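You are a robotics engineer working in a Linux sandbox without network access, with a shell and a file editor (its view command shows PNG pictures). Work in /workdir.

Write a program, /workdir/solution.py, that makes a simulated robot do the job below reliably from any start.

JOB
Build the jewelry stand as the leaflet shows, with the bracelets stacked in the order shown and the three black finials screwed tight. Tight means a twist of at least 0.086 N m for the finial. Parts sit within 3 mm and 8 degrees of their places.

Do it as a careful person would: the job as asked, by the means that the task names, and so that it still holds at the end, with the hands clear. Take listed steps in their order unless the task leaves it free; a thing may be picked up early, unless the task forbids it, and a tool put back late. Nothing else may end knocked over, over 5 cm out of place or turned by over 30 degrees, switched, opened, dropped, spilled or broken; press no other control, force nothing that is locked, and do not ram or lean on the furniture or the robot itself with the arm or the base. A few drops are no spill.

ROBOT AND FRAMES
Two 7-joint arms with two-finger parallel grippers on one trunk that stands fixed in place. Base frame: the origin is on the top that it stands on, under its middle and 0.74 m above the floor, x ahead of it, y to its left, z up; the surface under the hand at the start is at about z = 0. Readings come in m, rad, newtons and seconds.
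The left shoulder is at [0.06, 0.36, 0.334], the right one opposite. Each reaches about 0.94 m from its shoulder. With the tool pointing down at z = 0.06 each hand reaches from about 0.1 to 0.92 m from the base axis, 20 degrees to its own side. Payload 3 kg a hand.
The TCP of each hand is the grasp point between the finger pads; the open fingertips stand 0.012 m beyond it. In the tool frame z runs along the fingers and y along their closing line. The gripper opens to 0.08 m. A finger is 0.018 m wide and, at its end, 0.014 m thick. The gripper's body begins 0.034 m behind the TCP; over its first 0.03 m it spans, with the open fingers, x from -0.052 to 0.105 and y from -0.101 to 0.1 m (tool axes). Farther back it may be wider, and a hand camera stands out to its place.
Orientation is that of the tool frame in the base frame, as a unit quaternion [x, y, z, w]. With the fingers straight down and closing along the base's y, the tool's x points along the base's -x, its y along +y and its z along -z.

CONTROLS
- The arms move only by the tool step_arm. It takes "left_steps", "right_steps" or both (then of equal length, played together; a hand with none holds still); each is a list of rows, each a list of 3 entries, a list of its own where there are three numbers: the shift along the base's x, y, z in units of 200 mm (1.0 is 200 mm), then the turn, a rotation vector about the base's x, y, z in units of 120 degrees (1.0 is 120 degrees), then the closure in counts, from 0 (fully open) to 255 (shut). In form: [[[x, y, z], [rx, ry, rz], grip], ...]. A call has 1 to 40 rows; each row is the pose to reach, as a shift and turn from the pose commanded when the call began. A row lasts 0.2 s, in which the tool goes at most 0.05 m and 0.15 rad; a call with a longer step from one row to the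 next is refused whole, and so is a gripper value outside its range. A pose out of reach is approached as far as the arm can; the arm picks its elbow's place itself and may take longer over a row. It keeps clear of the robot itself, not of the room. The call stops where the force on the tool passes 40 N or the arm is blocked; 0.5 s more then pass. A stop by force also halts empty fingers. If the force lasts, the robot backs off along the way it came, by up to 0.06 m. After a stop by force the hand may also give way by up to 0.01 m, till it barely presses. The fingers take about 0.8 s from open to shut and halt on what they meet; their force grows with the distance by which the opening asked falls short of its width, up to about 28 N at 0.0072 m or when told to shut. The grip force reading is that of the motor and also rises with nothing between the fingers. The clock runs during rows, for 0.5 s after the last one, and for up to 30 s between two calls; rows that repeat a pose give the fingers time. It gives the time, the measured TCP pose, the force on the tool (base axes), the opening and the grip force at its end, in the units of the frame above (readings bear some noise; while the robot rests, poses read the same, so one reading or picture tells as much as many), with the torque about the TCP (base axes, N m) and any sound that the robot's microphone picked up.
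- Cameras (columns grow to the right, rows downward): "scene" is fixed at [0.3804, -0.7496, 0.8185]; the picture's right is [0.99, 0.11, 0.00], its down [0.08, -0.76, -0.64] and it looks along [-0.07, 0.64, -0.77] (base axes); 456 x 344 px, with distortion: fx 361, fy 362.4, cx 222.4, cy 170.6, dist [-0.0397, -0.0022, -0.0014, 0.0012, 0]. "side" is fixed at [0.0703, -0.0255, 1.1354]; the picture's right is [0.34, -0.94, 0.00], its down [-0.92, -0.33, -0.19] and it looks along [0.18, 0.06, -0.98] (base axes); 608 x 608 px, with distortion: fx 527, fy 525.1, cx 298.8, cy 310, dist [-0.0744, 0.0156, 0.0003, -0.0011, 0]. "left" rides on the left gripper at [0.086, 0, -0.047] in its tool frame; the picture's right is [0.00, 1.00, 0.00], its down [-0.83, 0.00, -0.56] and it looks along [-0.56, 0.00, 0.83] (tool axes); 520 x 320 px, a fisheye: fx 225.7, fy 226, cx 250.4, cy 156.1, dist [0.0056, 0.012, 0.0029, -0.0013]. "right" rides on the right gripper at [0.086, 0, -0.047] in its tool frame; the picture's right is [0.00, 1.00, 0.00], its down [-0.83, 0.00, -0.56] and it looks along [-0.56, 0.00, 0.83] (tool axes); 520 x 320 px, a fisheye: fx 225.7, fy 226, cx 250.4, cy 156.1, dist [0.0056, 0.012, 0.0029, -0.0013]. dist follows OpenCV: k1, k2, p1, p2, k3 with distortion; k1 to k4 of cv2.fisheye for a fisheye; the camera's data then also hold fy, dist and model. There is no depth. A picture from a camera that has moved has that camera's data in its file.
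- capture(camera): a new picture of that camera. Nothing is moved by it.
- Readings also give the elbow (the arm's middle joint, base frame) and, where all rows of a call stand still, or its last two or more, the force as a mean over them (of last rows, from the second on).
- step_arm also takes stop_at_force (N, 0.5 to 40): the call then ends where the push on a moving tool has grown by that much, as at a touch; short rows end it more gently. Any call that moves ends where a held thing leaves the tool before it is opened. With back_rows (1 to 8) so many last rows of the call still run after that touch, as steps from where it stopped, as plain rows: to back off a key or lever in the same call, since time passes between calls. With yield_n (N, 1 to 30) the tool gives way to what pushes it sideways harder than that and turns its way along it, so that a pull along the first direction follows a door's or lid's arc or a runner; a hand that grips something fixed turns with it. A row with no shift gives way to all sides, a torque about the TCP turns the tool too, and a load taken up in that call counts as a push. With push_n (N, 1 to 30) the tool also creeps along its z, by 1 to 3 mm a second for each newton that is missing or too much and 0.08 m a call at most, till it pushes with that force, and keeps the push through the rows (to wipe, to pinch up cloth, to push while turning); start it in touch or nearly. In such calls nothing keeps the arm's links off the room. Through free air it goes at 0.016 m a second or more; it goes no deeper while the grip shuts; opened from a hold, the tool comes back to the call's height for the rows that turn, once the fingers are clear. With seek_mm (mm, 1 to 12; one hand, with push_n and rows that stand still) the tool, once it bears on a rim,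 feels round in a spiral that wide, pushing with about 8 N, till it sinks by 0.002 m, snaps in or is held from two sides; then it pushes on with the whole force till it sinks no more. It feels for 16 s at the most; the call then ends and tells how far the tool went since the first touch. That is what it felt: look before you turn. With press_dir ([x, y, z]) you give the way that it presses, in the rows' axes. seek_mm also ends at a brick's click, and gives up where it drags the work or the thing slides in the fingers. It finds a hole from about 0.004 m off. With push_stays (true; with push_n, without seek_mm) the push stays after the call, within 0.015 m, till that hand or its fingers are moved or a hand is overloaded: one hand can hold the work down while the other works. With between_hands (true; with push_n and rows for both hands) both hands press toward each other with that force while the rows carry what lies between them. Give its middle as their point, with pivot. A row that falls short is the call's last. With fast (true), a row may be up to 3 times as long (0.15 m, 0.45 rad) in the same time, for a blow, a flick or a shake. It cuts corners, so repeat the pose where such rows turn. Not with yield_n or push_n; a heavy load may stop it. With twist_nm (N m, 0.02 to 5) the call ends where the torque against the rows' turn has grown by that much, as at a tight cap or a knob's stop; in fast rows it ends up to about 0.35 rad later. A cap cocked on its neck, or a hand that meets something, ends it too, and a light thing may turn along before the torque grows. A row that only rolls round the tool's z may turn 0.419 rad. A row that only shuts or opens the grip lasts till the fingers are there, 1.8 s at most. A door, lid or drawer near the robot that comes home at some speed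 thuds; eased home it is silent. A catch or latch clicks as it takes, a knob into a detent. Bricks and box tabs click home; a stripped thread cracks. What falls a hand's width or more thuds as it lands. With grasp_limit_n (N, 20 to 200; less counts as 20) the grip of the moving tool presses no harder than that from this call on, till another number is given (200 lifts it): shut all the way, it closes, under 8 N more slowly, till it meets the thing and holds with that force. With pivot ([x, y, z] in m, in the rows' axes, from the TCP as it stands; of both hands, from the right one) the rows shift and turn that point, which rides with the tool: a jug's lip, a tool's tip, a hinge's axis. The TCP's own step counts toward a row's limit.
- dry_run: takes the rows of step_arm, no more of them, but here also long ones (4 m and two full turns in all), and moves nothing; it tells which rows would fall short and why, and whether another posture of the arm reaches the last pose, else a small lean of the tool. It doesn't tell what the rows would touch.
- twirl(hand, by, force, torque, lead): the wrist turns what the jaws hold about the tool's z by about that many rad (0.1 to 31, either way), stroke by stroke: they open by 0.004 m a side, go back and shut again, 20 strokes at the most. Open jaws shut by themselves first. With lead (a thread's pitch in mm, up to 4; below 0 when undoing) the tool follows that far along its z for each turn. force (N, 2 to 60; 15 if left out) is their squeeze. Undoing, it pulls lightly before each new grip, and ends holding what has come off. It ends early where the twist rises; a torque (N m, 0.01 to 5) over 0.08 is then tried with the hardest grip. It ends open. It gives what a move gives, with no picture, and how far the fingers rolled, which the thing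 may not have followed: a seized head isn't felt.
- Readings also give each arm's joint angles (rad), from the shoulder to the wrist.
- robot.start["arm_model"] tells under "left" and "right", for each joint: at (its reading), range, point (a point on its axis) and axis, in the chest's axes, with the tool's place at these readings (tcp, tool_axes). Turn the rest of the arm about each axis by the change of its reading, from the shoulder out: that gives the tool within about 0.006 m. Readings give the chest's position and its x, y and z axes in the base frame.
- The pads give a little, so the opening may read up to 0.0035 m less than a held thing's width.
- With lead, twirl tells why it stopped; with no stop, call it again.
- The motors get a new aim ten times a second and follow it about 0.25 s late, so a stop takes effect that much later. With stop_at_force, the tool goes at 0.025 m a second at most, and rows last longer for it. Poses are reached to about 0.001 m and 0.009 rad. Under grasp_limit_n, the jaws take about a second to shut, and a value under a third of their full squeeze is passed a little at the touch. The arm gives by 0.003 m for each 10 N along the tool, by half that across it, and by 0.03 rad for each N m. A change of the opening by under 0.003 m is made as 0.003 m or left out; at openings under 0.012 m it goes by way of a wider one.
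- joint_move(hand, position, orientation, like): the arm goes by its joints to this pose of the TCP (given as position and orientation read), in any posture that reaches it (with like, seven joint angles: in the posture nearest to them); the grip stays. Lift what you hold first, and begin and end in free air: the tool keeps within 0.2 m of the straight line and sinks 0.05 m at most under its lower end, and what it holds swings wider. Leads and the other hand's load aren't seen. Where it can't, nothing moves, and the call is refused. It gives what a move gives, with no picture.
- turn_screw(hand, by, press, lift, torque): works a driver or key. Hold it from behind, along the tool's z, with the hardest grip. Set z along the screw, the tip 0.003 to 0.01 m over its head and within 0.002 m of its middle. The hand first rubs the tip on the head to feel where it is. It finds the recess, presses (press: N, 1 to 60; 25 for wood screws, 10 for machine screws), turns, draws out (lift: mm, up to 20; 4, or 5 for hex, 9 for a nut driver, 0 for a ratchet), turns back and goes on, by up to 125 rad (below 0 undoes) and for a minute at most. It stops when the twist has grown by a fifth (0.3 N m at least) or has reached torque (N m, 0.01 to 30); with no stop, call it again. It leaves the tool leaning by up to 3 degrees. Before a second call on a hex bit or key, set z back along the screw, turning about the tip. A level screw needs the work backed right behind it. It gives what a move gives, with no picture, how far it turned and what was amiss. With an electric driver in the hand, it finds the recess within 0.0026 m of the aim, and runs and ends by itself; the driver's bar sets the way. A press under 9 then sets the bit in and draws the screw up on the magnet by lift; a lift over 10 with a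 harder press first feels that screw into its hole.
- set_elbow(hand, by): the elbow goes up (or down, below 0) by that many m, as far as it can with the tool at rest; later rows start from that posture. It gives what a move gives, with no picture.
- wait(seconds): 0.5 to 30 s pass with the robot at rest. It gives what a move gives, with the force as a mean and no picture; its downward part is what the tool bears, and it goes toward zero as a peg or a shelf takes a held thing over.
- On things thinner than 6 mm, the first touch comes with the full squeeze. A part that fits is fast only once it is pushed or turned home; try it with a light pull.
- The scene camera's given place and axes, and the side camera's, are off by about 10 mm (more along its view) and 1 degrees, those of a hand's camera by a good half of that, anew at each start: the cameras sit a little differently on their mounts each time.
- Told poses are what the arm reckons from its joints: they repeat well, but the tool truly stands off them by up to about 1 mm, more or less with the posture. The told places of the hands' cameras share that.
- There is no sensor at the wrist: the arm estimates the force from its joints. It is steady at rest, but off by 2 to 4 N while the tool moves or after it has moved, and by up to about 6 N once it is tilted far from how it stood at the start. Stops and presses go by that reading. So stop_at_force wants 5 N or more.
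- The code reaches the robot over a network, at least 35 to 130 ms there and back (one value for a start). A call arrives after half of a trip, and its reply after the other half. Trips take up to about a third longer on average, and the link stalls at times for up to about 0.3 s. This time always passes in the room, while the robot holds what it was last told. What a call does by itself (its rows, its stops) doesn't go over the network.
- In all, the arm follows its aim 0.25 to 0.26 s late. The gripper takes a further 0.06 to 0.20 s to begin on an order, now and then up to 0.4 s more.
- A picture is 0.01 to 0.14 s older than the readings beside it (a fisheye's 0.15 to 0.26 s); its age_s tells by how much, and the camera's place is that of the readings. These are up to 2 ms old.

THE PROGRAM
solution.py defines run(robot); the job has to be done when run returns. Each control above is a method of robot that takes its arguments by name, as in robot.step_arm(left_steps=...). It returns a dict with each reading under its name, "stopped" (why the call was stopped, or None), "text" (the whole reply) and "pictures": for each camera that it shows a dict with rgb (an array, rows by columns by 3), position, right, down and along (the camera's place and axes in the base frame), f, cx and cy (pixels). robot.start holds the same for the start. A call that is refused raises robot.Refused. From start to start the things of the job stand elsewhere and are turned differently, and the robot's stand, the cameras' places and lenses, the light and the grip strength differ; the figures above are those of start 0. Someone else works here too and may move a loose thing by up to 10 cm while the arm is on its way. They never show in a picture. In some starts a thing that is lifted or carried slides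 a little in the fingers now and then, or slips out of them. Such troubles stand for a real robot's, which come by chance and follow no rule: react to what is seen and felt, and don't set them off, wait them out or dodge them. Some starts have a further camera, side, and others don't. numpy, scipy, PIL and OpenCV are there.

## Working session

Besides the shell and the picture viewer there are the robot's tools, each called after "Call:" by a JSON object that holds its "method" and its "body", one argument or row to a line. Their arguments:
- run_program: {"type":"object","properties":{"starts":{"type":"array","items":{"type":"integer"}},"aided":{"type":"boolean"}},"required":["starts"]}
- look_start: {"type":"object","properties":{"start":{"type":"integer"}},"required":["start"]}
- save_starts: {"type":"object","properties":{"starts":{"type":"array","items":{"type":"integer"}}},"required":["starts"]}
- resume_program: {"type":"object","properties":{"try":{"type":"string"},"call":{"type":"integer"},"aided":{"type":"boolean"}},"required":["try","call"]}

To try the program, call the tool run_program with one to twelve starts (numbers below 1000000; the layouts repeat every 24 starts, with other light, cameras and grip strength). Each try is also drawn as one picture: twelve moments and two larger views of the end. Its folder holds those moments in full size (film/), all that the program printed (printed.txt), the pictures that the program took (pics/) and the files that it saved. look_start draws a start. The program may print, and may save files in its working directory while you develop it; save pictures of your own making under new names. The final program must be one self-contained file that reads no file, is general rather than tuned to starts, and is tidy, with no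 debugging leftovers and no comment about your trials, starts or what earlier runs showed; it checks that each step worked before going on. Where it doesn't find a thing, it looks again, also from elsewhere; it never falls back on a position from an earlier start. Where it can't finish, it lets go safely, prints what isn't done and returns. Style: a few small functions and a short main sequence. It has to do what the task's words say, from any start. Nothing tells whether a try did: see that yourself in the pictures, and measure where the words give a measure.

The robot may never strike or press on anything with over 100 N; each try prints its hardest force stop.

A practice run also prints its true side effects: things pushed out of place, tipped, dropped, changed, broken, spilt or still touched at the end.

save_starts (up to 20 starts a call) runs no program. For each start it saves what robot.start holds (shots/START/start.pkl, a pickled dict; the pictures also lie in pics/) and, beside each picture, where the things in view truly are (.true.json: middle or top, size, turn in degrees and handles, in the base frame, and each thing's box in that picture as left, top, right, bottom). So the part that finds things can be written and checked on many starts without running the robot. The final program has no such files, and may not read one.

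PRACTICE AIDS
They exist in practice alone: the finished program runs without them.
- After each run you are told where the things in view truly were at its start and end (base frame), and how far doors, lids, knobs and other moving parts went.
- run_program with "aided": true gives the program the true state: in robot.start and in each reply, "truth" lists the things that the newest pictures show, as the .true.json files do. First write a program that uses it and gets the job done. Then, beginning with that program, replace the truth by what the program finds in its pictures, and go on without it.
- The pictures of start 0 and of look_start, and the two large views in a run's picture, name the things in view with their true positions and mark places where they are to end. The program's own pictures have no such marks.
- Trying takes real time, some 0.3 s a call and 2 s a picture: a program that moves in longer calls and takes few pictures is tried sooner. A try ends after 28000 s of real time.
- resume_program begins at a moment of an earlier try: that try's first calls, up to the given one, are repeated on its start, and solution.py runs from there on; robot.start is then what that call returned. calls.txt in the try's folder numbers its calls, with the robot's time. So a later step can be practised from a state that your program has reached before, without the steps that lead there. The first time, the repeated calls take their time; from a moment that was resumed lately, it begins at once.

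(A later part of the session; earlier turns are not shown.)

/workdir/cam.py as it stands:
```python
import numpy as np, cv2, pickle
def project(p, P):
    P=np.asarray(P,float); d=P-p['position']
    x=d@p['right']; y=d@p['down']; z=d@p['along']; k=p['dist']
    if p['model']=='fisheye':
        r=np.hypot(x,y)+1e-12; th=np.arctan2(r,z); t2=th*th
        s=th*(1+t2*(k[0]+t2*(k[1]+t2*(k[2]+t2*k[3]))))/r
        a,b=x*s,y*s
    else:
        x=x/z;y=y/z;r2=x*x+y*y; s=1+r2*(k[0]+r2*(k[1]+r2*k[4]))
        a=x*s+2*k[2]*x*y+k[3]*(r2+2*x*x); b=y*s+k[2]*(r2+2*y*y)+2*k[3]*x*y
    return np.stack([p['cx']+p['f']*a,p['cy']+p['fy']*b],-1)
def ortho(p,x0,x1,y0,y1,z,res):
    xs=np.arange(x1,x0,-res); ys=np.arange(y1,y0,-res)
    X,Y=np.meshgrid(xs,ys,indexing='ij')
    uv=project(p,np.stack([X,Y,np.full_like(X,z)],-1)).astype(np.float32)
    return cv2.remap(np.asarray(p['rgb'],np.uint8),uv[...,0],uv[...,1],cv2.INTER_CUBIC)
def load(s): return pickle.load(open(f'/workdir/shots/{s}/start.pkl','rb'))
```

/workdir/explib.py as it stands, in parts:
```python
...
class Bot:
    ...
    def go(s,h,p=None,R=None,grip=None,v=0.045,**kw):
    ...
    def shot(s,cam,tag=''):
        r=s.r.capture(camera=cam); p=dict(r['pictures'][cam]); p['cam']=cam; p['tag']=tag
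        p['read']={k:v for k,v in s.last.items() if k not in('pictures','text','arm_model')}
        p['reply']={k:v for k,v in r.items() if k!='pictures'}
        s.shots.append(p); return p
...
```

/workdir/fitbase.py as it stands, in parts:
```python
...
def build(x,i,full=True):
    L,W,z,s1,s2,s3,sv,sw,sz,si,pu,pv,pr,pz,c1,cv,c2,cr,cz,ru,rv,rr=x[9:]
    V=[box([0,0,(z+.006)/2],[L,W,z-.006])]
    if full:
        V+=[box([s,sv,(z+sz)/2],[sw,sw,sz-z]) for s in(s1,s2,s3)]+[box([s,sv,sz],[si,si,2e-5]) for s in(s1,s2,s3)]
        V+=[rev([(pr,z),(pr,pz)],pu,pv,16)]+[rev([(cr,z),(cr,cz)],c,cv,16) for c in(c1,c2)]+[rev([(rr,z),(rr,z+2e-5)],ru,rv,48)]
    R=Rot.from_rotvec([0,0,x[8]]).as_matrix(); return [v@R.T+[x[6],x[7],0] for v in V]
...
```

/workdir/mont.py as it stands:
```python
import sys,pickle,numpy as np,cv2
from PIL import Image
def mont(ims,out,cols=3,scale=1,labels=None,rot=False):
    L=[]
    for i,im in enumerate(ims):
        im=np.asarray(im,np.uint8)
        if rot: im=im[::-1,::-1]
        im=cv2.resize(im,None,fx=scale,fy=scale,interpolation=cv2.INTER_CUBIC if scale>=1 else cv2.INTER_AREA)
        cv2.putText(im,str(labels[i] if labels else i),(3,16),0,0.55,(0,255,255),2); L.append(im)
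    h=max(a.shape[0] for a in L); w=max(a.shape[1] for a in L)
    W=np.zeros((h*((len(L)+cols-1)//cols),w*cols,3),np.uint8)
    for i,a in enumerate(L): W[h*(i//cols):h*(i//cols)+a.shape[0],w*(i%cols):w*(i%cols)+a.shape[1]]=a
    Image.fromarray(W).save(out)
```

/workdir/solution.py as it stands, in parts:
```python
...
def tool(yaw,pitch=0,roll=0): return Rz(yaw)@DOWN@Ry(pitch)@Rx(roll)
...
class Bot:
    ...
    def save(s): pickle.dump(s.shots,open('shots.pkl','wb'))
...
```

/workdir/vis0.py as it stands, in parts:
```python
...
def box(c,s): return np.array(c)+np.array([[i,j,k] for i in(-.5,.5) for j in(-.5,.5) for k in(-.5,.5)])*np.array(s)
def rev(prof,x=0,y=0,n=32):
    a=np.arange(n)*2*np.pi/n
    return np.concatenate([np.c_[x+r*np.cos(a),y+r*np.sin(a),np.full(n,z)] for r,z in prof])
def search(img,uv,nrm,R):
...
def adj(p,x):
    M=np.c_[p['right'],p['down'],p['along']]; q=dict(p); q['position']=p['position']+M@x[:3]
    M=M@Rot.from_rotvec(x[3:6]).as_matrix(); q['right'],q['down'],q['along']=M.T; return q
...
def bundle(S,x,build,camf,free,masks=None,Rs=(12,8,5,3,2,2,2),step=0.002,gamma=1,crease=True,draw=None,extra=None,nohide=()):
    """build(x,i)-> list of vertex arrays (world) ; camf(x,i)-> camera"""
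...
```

View /workdir/v/a.png

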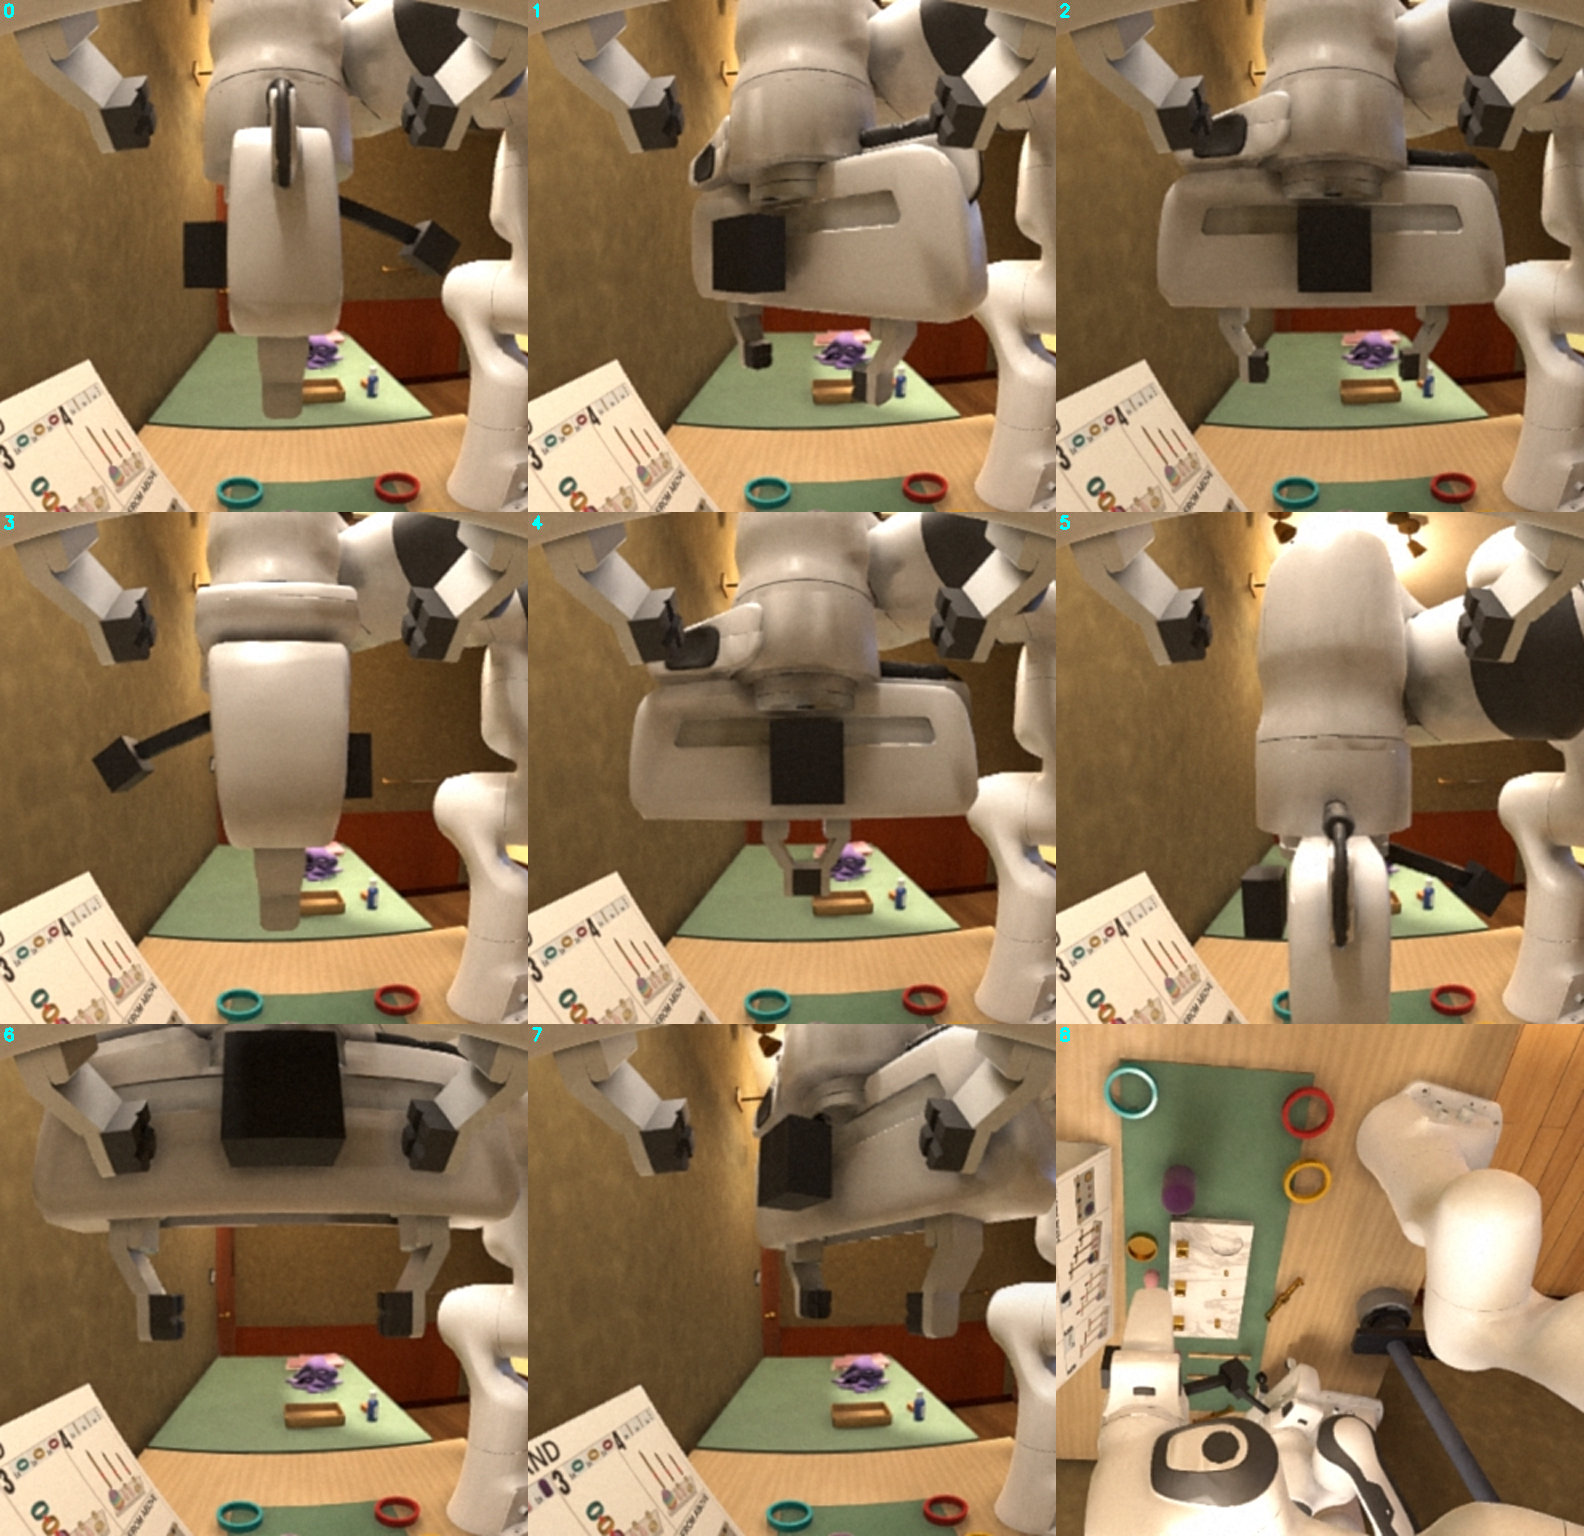

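View /workdir/v/b.png

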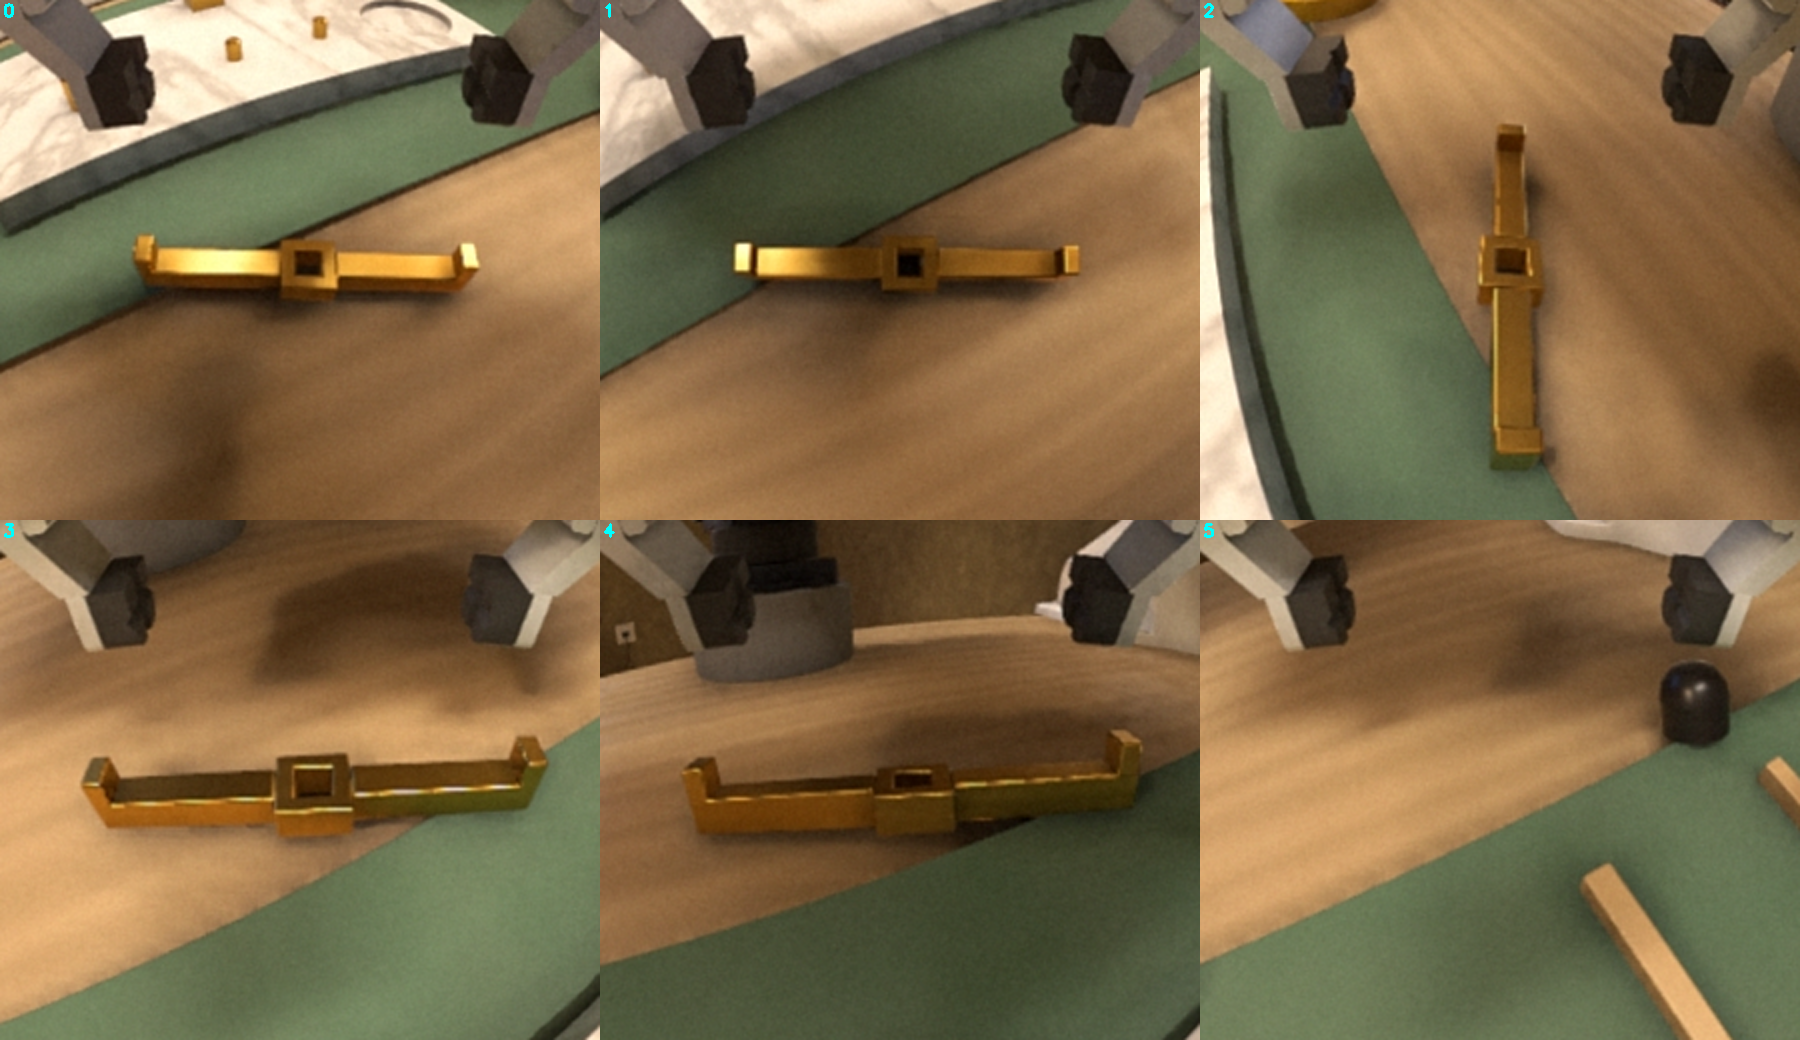

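```bash
cd /workdir
mkdir -p src; cat > src/00_head.py <<'E'
"""Builds the jewelry stand as its leaflet shows, guided by the two hand cameras."""
from dataclasses import dataclass, field
from itertools import product

import cv2
import numpy as np
from scipy.spatial import ConvexHull, cKDTree
from scipy.spatial.transform import Rotation

MM, DEG = 0.001, np.pi / 180
X, Y, Z = np.eye(3)


class Trouble(Exception):
    """A step did not work out."""


# ------------------------------------------------------------------ poses (4 x 4 matrices)

def shift(*xyz):
    pose = np.eye(4)
    pose[:3, 3] = np.ravel(xyz)
    return pose


def turn(rotvec):
    pose = np.eye(4)
    pose[:3, :3] = cv2.Rodrigues(np.asarray(rotvec, float))[0]
    return pose


def inv(pose):
    return np.linalg.inv(pose)


def place(pose):
    return pose[..., :3, 3]


def carried(pose, points):
    return points @ pose[:3, :3].T + pose[:3, 3]


def turn_between(a, b):
    return Rotation.from_matrix(b[:3, :3] @ a[:3, :3].T).as_rotvec()


def nudged(pose, step):
    """The pose shifted by step[:3] and turned about its own origin by step[3:]."""
    out = turn(step[3:]) @ pose
    out[:3, 3] = place(pose) + step[:3]
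    return out


def step_between(a, b):
    return np.r_[place(b) - place(a), turn_between(a, b)]


def norm(v):
    return np.linalg.norm(v, axis=-1)


def unit(v):
    return v / (norm(v)[..., None] + 1e-12)


def heading(pose):
    return np.arctan2(pose[1, 0], pose[0, 0])


def lean(pose):
    return np.arccos(np.clip(pose[2, 2], -1, 1))


def downward(yaw, pitch=0.0):
    """The tool pointing down; a positive pitch lowers its camera's side."""
    return turn(yaw * Z) @ turn((np.pi + pitch) * Y)


E
cat > src/30_kin.py <<'E'
# ------------------------------------------------------------------ the arm's joints

UPPER_ARM, FOREARM = np.array([0.0825, 0, 0.316]), np.array([-0.0825, 0, 0.384])
WRIST_OFFSET, TOOL_LENGTH = 0.088, 0.207


def spins(axis, angles):
    cross = np.cross(np.eye(3), axis)
    angles = np.asarray(angles)[:, None, None]
    return np.eye(3) + np.sin(angles) * cross + (1 - np.cos(angles)) * (cross @ cross)


class Linkage:
    """Forward and inverse kinematics of one arm, for many postures at once."""

    def __init__(self, model, chest):
        self.shoulder = np.add(model["point"][0], chest)
        self.low, self.high = np.transpose(model["range"])
        self.mirror = np.sign(model["axis"][0][2])
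        self.signs = np.where(np.arange(7) % 2, 1, self.mirror)

    def frames(self, postures):
        """Each joint's axes and origin, and the tool's pose."""
        angles, axes = np.atleast_2d(postures) * self.signs, [np.eye(3)]
        for i in range(7):
            axes.append(axes[-1] @ spins(Y if i % 2 else Z, angles[:, i]))
        elbow = self.shoulder + axes[3] @ UPPER_ARM
        wrist = elbow + axes[4] @ FOREARM
        flange = wrist - WRIST_OFFSET * axes[6][..., 0]
        tools = np.tile(np.eye(4), (len(angles), 1, 1))
        tools[:, :3, :3], tools[:, :3, 3] = axes[7], flange + TOOL_LENGTH * axes[7][..., 2]
        return axes[1:], [self.shoulder + 0 * elbow] * 3 + [elbow, wrist, wrist, flange], tools

    def slack(self, postures):
        """The least distance of any joint from its limit."""
        return np.minimum(postures - self.low, self.high - postures).min(-1)

    def postures(self, tool):
        """Postures within the joints' ranges that put the tool at this pose."""
        q7 = np.tile(np.linspace(self.low[6], self.high[6], 130) * self.mirror, 2)
        r6 = tool[:3, :3] @ spins(Z, -q7)
        reach = place(tool) - TOOL_LENGTH * tool[:3, 2] + WRIST_OFFSET * r6[..., 0] - self.shoulder
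        a, b = norm(UPPER_ARM), norm(FOREARM)
        x, y, z = np.einsum("nij,ni->jn", r6, reach)
        with np.errstate(invalid="ignore"):
            q4 = (np.arccos((norm(reach) ** 2 - a * a - b * b) / (2 * a * b))
                  + np.arccos(UPPER_ARM @ FOREARM / (a * b)))
            seen = spins(Y, -q4) @ UPPER_ARM + FOREARM
            q6 = np.repeat([1, -1], 130) * np.arccos(seen[:, 2] / np.hypot(x, z)) - np.arctan2(x, z)
        q5 = np.arctan2(0, seen[:, 0]) - np.arctan2(y, np.cos(q6) * x + np.sin(q6) * z)
        r3 = r6 @ spins(Y, -q6) @ spins(Z, -q5) @ spins(Y, -q4)
        q = np.c_[np.arctan2(r3[:, 1, 2], r3[:, 0, 2]), np.arccos(np.clip(r3[:, 2, 2], -1, 1)),
                  np.arctan2(r3[:, 2, 1], -r3[:, 2, 0]), q4, q5, q6, q7]
        q = np.r_[q, q * [1, -1, 1, 1, 1, 1, 1] + [np.pi, 0, np.pi, 0, 0, 0, 0]] * self.signs
        q = self.low + (q - self.low) % (2 * np.pi)
        return q[self.slack(q) > 0]

    def followed(self, posture, tool, count=6):
        """The postures passed while the tool goes straight to a pose with the least joint motion."""
        passed = [posture]
        for left in [*range(count, 0, -1), 1]:
            axes, origins, now = self.frames(passed[-1])
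            about = np.array([axes[i][0, :, 1 if i % 2 else 2] for i in range(7)]) * self.signs[:, None]
            jacobian = np.c_[np.cross(about, place(now) - np.concatenate(origins)), about].T
            step = np.linalg.solve(jacobian @ jacobian.T + 1e-5 * np.eye(6), step_between(now[0], tool) / left)
            passed.append(passed[-1] + jacobian.T @ step)
        return np.array(passed)


E
cat > t.py <<'E'
exec(open('src/00_head.py').read()+open('src/30_kin.py').read())
import re,pickle,time
np.set_printoptions(precision=2,suppress=True,linewidth=170)
d=pickle.load(open('shots/0/start.pkl','rb'))
for h in('left','right'):
    L=Linkage(d['arm_model'][h],d['chest position'])
    print((L.frames(d['arm_model'][h]['at'])[2][0,:3,3]-d[h+'_position'])*1000)
    for run in ('003','004'):
        Q=[np.array(eval(re.search(r' q (\[.*?\])',l)[1])) for l in open(f'runs/{run}_start0/printed.txt') if l.startswith(h+' go')][:14]
        out=[]
        for a,b in zip(Q,Q[1:]):
            T=L.frames(b)[2][0]; t=time.time(); P=L.postures(T); t=time.time()-t
            assert abs(L.frames(P)[2]-T).max()<1e-6
            out.append('%.2f/%.2f'%(abs(L.followed(a,T,12)[-1]-b).max(),abs(P-b).max(1).min()))
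        print(h,out,t)
E
python3 t.py
cat > fithand.py <<'E'
from fitbase import *
x=np.load('xbase.npy'); x[9:]=np.array([276,140,24,-90,0,90,48,21,46,13,-88,-26,6,40.5,-12,-32,36,4,34,98,-28,28.2])/1000
A=pickle.load(open('runs/004_start0/shots.pkl','rb')); B=A[8:14]
m=np.ones((320,520)); m[218:,70:178]=0; m[218:,318:420]=0; m[285:]=0
x[:6]=0
cf=lambda x,i: adj(B[i],x)
x=bundle(B,x,lambda x,i:build(x,i,False),cf,list(range(6)),[m]*13,Rs=(20,14,10,6,4),step=0.004,crease=False)
x=bundle(B,x,build,cf,list(range(9)),[m]*13,Rs=(4,3,2,2,1.5),gamma=2.2); print(x[:9]*1000); np.save('xleft.npy',x)
c=adj(A[0],x)
def plane(c,o,a,b,n,res):
    g=(np.arange(n)-n/2)*res; P=np.array(o)+g[None,:,None]*np.array(a)+g[:,None,None]*np.array(b)
    uv=project(c,P).astype(np.float32); im=cv2.remap(np.uint8(c['rgb']),uv[...,0],uv[...,1],cv2.INTER_CUBIC)
    for k in range(0,n,int(round(.02/res))): im[k,::3]=im[::3,k]=(0,255,255) if k!=n//2 else (255,0,0)
    return im
mont([plane(adj(A[0],x),[.42,-.1,.43],[-1,0,0],[0,0,-1],560,.0005),plane(adj(A[2],x),[.42,-.09,.43],[-1,0,0],[0,0,-1],560,.0005),plane(adj(A[6],x),[.42,-.021,.38],[-1,0,0],[0,0,-1],560,.02/70)],'v/a.png',3)
B=A[14:19]
def bar(y,i):
    hw,hh,hi,L,aw,a0,a1,kl,kh=y[6:]
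    V=[box([0,0,hh/2],[hw,hw,hh]),box([0,0,hh],[hi,hi,2e-5]),box([0,0,(a0+a1)/2],[L-2*kl+1e-3,aw,a1-a0])]+[box([s*(L-kl)/2,0,(a0+kh)/2],[kl,aw,kh-a0]) for s in(1,-1)]
    R,p=pose(y); return [v@R.T+p for v in V]
y=np.r_[.197,-.013,.004,0,0,1.08,.018,.012,.0095,.112,.01,.001,.011,.006,.018]
y=bundle(B,y,bar,lambda y,i:adj(B[i],x),list(range(6)),[m]*9,Rs=(8,6,5,4,3,3),gamma=2.2,step=.001)
y,L=bundle(B,y,bar,lambda y,i:adj(B[i],x),list(range(15)),[m]*9,Rs=(3,3,2,2,2,1.5),gamma=2.2,step=.001,draw=4); print(y*1000)
mont([l[0][330:930,500:1520] for l in L[1:]],'v/b.png',2,.7,rot=True)
E
python3 fithand.py
```

```text
[ 0.1  -0.02  0.05]
left ['0.00/0.03', '0.00/0.07', '0.00/0.01', '0.01/0.02', '0.02/0.03', '1.41/0.11', '0.04/0.01', '0.07/0.05', '0.09/0.13', '0.00/0.12', '0.00/0.12', '0.00/0.12', '0.05/0.02'] 0.00043201446533203125
left ['0.00/0.03', '0.01/0.10', '0.01/0.05', '0.00/0.27', '0.01/0.35', '0.01/0.03', '0.02/0.03', '0.02/0.12', '0.06/0.03', '0.01/0.09', '0.01/0.06', '0.00/0.02', '0.01/0.02'] 0.0004546642303466797
[-0.05 -0.17  0.04]
right ['0.01/0.01', '0.01/0.04', '0.00/0.07', '0.00/0.00', '0.00/0.02', '0.01/0.01', '0.00/0.03', '0.00/0.07', '0.00/0.14', '0.00/0.20', '0.04/0.04', '0.01/0.00', '0.00/0.01'] 0.0004343986511230469
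right ['0.01/0.05', '0.01/0.04', '0.00/0.08', '0.00/0.08', '0.01/0.01', '0.01/0.08', '0.01/0.02', '0.01/0.07', '0.06/0.00', '0.01/0.03'] 0.00044608116149902344
median res 0.422 n 1206
median res 0.199 n 5530
[    2.92    -2.63    -7.67    -8.72     5.01    10.96   345.55   -49.89 -1569.92]
median res 0.752 n 2290
median res 0.408 n 2136
[ 197.43  -13.      4.26  -36.32  -90.4  1075.05   17.86    9.41    9.49  112.1     9.05   -0.22    9.55    5.65   17.48]
```

View /workdir/v/a.png

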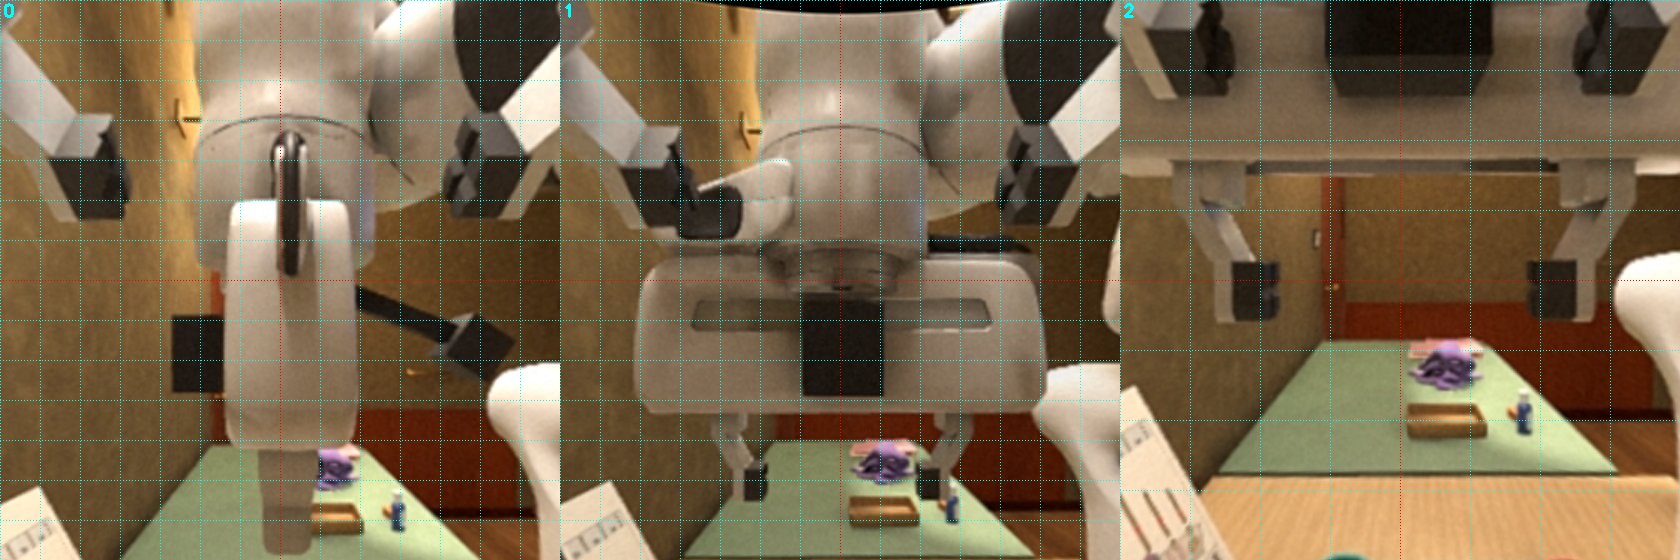

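View /workdir/v/b.png

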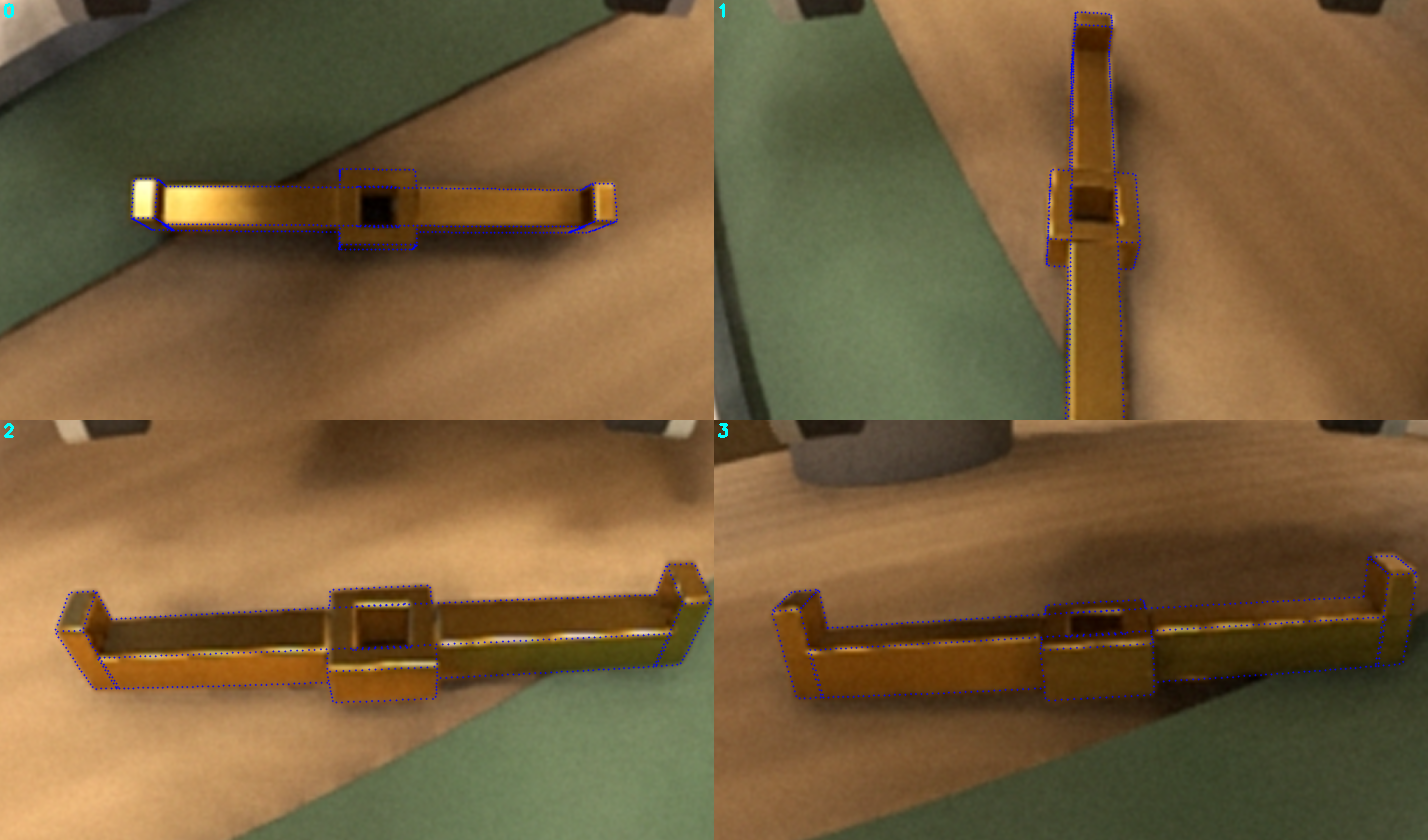

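```bash
cd /workdir; cat > fitparts.py <<'E'
from vis0 import *
from mont import *
np.set_printoptions(precision=1,suppress=True,linewidth=170)
xr=np.load('xbase.npy'); xl=np.load('xleft.npy')
A=pickle.load(open('runs/003_start0/shots.pkl','rb')); B=pickle.load(open('runs/004_start0/shots.pkl','rb'))
ml=np.ones((320,520)); ml[218:,70:178]=0; ml[218:,318:420]=0; ml[285:]=0
mr=np.ones((320,520)); mr[232:,60:175]=0; mr[232:,335:470]=0
out=[]
def fit(name,S,y,build,free1,free2,show,Rs=(6,5,4,3),step=.001,**k):
    C=[adj(p,xl if p['cam']=='left' else xr) for p in S]; M=[ml if p['cam']=='left' else mr for p in S]; y=np.array(y)/1000
    y=bundle(S,y,build,lambda y,i:C[i],free1,M,Rs=Rs,gamma=2.2,step=step,**k)
    y,L=bundle(S,y,build,lambda y,i:C[i],free2,M,Rs=(4,3,3,2,2,2,1.5),gamma=2.2,step=step,draw=4,**k); print(name,y*1000)
    for i in show:
        im,uv=L[i]; uv=uv[((uv>0)&(uv<[520,320])).all(1)]; c=(uv.min(0)+uv.max(0))*2; r=int(np.ptp(uv,axis=0).max()*2+20)
        out.append(cv2.resize(cv2.getRectSubPix(im,(2*r,2*r),tuple(map(float,c))),(380,380),interpolation=cv2.INTER_AREA))
def post(y,i):
    x0,y0,w,zs,tw,zt,r,zz=y
    return [box([x0,y0,zs-.015],[w,w,.03]),box([x0,y0,(zs+zt)/2],[tw,tw,zt-zs]),rev([(r,zt),(r,zz)],x0,y0,16)]
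fit('post',A[15:18],[441,205,12,195,9,205,3,215],post,[0,1],range(8),[1,2])
fit('cone',A[2:4]+A[5:7]+A[10:11],[447,-54,14,14,18,4,62,2],lambda y,i:[rev([(y[2],.006),(y[3],y[4]),(y[5],y[6]),(y[7],.064)],y[0],y[1])],[0,1],[0,1,2,3,4,5,7],[1,4])
fit('col',A[1:4]+A[8:9]+A[12:14],[404,-260,27,26,22,15],lambda y,i:[rev([(y[2],.006),(y[2],.064),(y[3],.070),(y[4],.075),(y[5],.078)],y[0],y[1])],[0,1],range(6),[2])
fit('cup',A[1:3]+A[4:9]+A[10:11],[464,-125,27,27,24,23],lambda y,i:[rev([(y[2],.006),(y[3],y[4])],y[0],y[1]),rev([(y[5],y[4]),(y[5],y[4]+2e-5)],y[0],y[1])],[0,1],range(6),[7])
fit('ring',A[0:2]+A[8:9]+A[13:14],[479,-406,38,38.5,30.5,22],lambda y,i:[rev([(y[2],.006),(y[3],.009),(y[3],.019),(y[2],.022)],y[0],y[1]),rev([(y[4],y[5]),(y[4],y[5]+2e-5)],y[0],y[1])],[0,1],[0,1,2,3,4],[3],nohide=(0,))
def fin(y,i):
    R,p=pose(y); return [rev([(y[6],-.0115),(y[7],-.008),(y[8],.002),(y[9],.007),(y[10],.010),(y[11],.0115)])@R.T+p]
fit('fin',[A[2],A[14],B[19],B[10],A[5]],[209,218,16,0,-490,0,11,12,12,10,6.5,3],fin,range(5),[0,1,2,3,4,6,7,8,9,10,11],[2],crease=False)
def bench(y,i):
    return [box([y[0],y[1],.003],[y[2],y[3],.006])]
fit('mat',[A[0],A[1],A[8],A[9],A[14],B[8]],[366,-35,275,790],bench,range(4),range(4),[],step=.005,crease=False)
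fit('holder',[A[1],A[2],A[8],A[14],A[15],B[10],B[11]],[441,205,30,150,22],lambda y,i:[box([y[0],y[1],(y[4]+.006)/2],[y[2],y[3],y[4]-.006])],range(5),range(5),[5],step=.002)
fit('sticks',[A[1],A[2],A[3],A[6],A[14],B[10],B[11],B[19]],[306,155,225,130,8,14],lambda y,i:[box([y[0],y[k],(y[5]+.006)/2],[y[3],y[4],y[5]-.006]) for k in(1,2)],range(6),range(6),[2],step=.002)
fit('leaflet',[A[0],A[15],A[16],A[17],A[1]],[523,5,650,280,125,-300],lambda y,i:[np.array([[y[k]+d,yy,y[k+1]] for k in(0,2) for yy in y[4:6] for d in(0,.001)])],range(6),range(6),[0],Rs=(20,15,12,8,6),step=.005,crease=False)
mont(out,'v/a.png',4,rot=True)
E
python3 fitparts.py | grep -v median
```

```text
post [440.7 205.   11.7 196.3   7.8 205.5   2.6 214.3]
cone [447.8 -53.8  13.7  13.9  20.9   4.   62.    2.9]
col [ 405.  -259.6   26.8   25.2   22.4   25.5]
cup [ 463.5 -123.2   25.2   25.3   23.6   25.3]
ring [ 479.7 -405.4   38.1   37.7   31.5   22. ]
fin [ 210.   216.4   16.7   41.1 -478.2    0.    11.6   11.7   11.6    9.9    6.8    4. ]
mat [356.5 -49.7 280.1 798.7]
holder [441.5 204.4  33.3 147.7  24.5]
sticks [306.1 154.5 224.1 128.9   7.5  15.1]
leaflet [ 521.9    0.7  669.7  265.2  107.9 -314.1]
```

View /workdir/v/a.png

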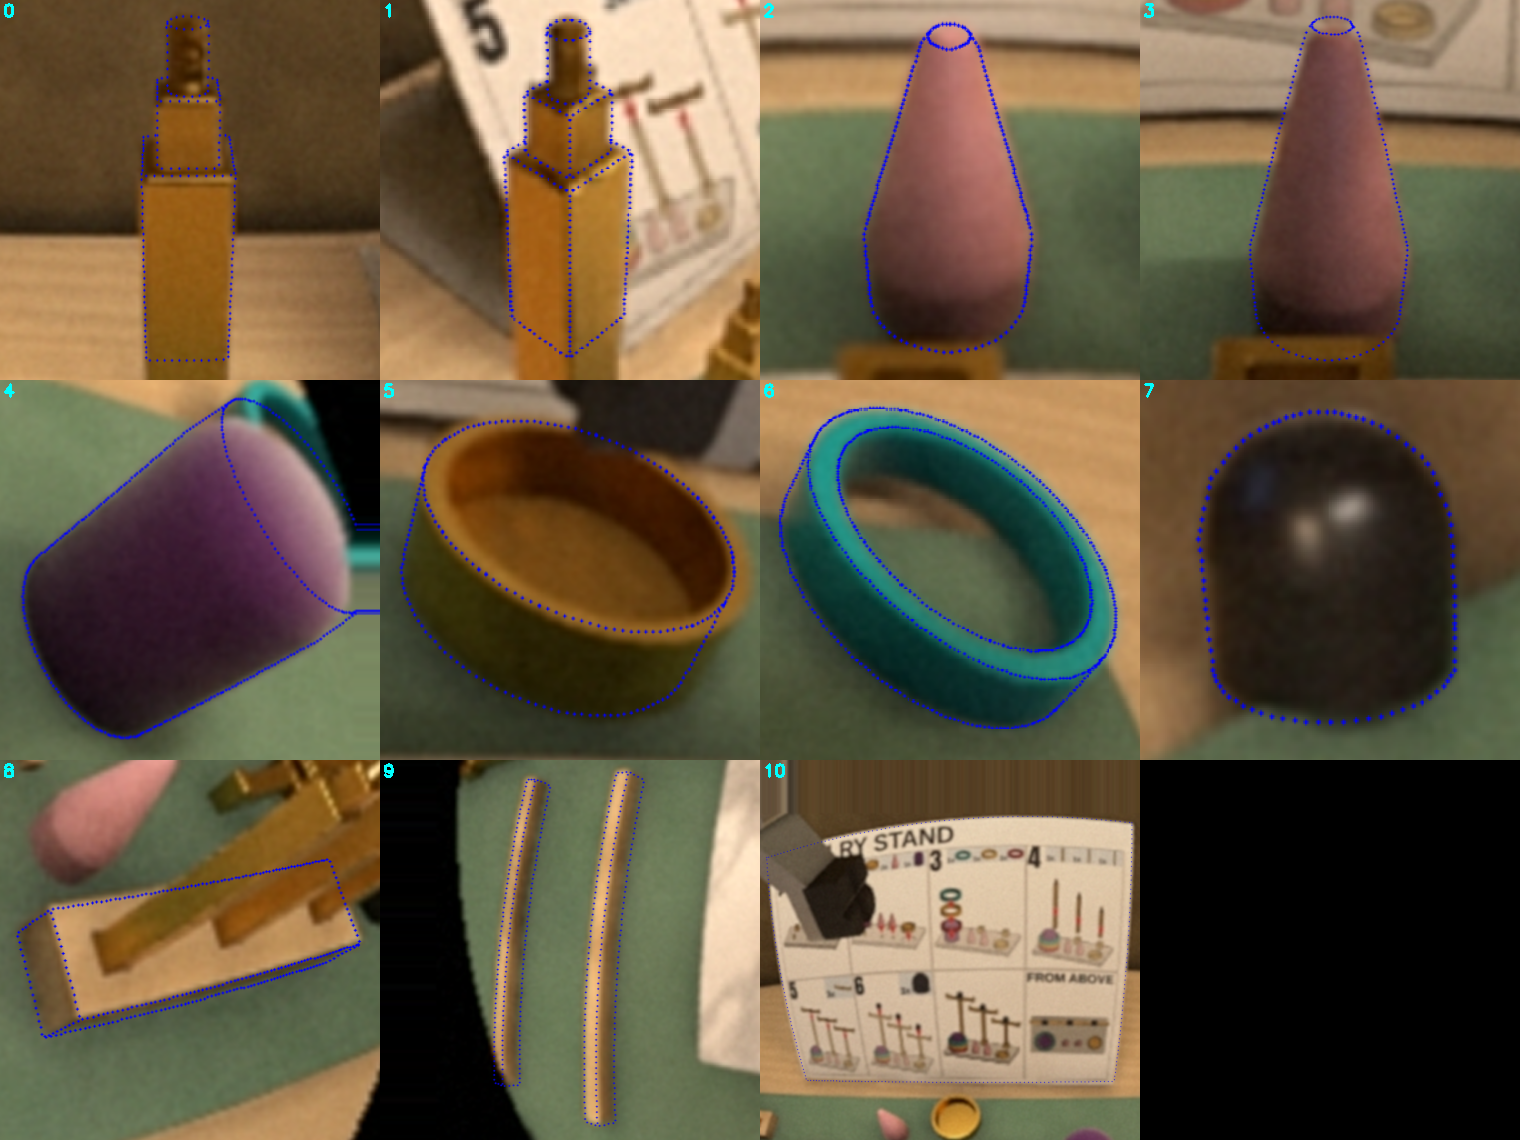

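```bash
cd /workdir
cat explib.py > solution.py; cat >> solution.py <<'E'
def run(robot):
    b=Bot(robot)
    for h in('left','right'):
        p,R=b.pose(h); b.go(h,[p[0]-0.02,p[1],0.38])
    b.go('left',[0.36,0.46,0.33],tool(0,34)); b.shot('left')
    for y in(-0.08,-0.36):
        b.go('right',[0.36,y,0.33],tool(0,34)); b.shot('right')
    b.go('left',[0.36,0.18,0.33],tool(0,34)); b.shot('left')
    b.save(); print(' '*3000)
E
```

```text
(no output)
```

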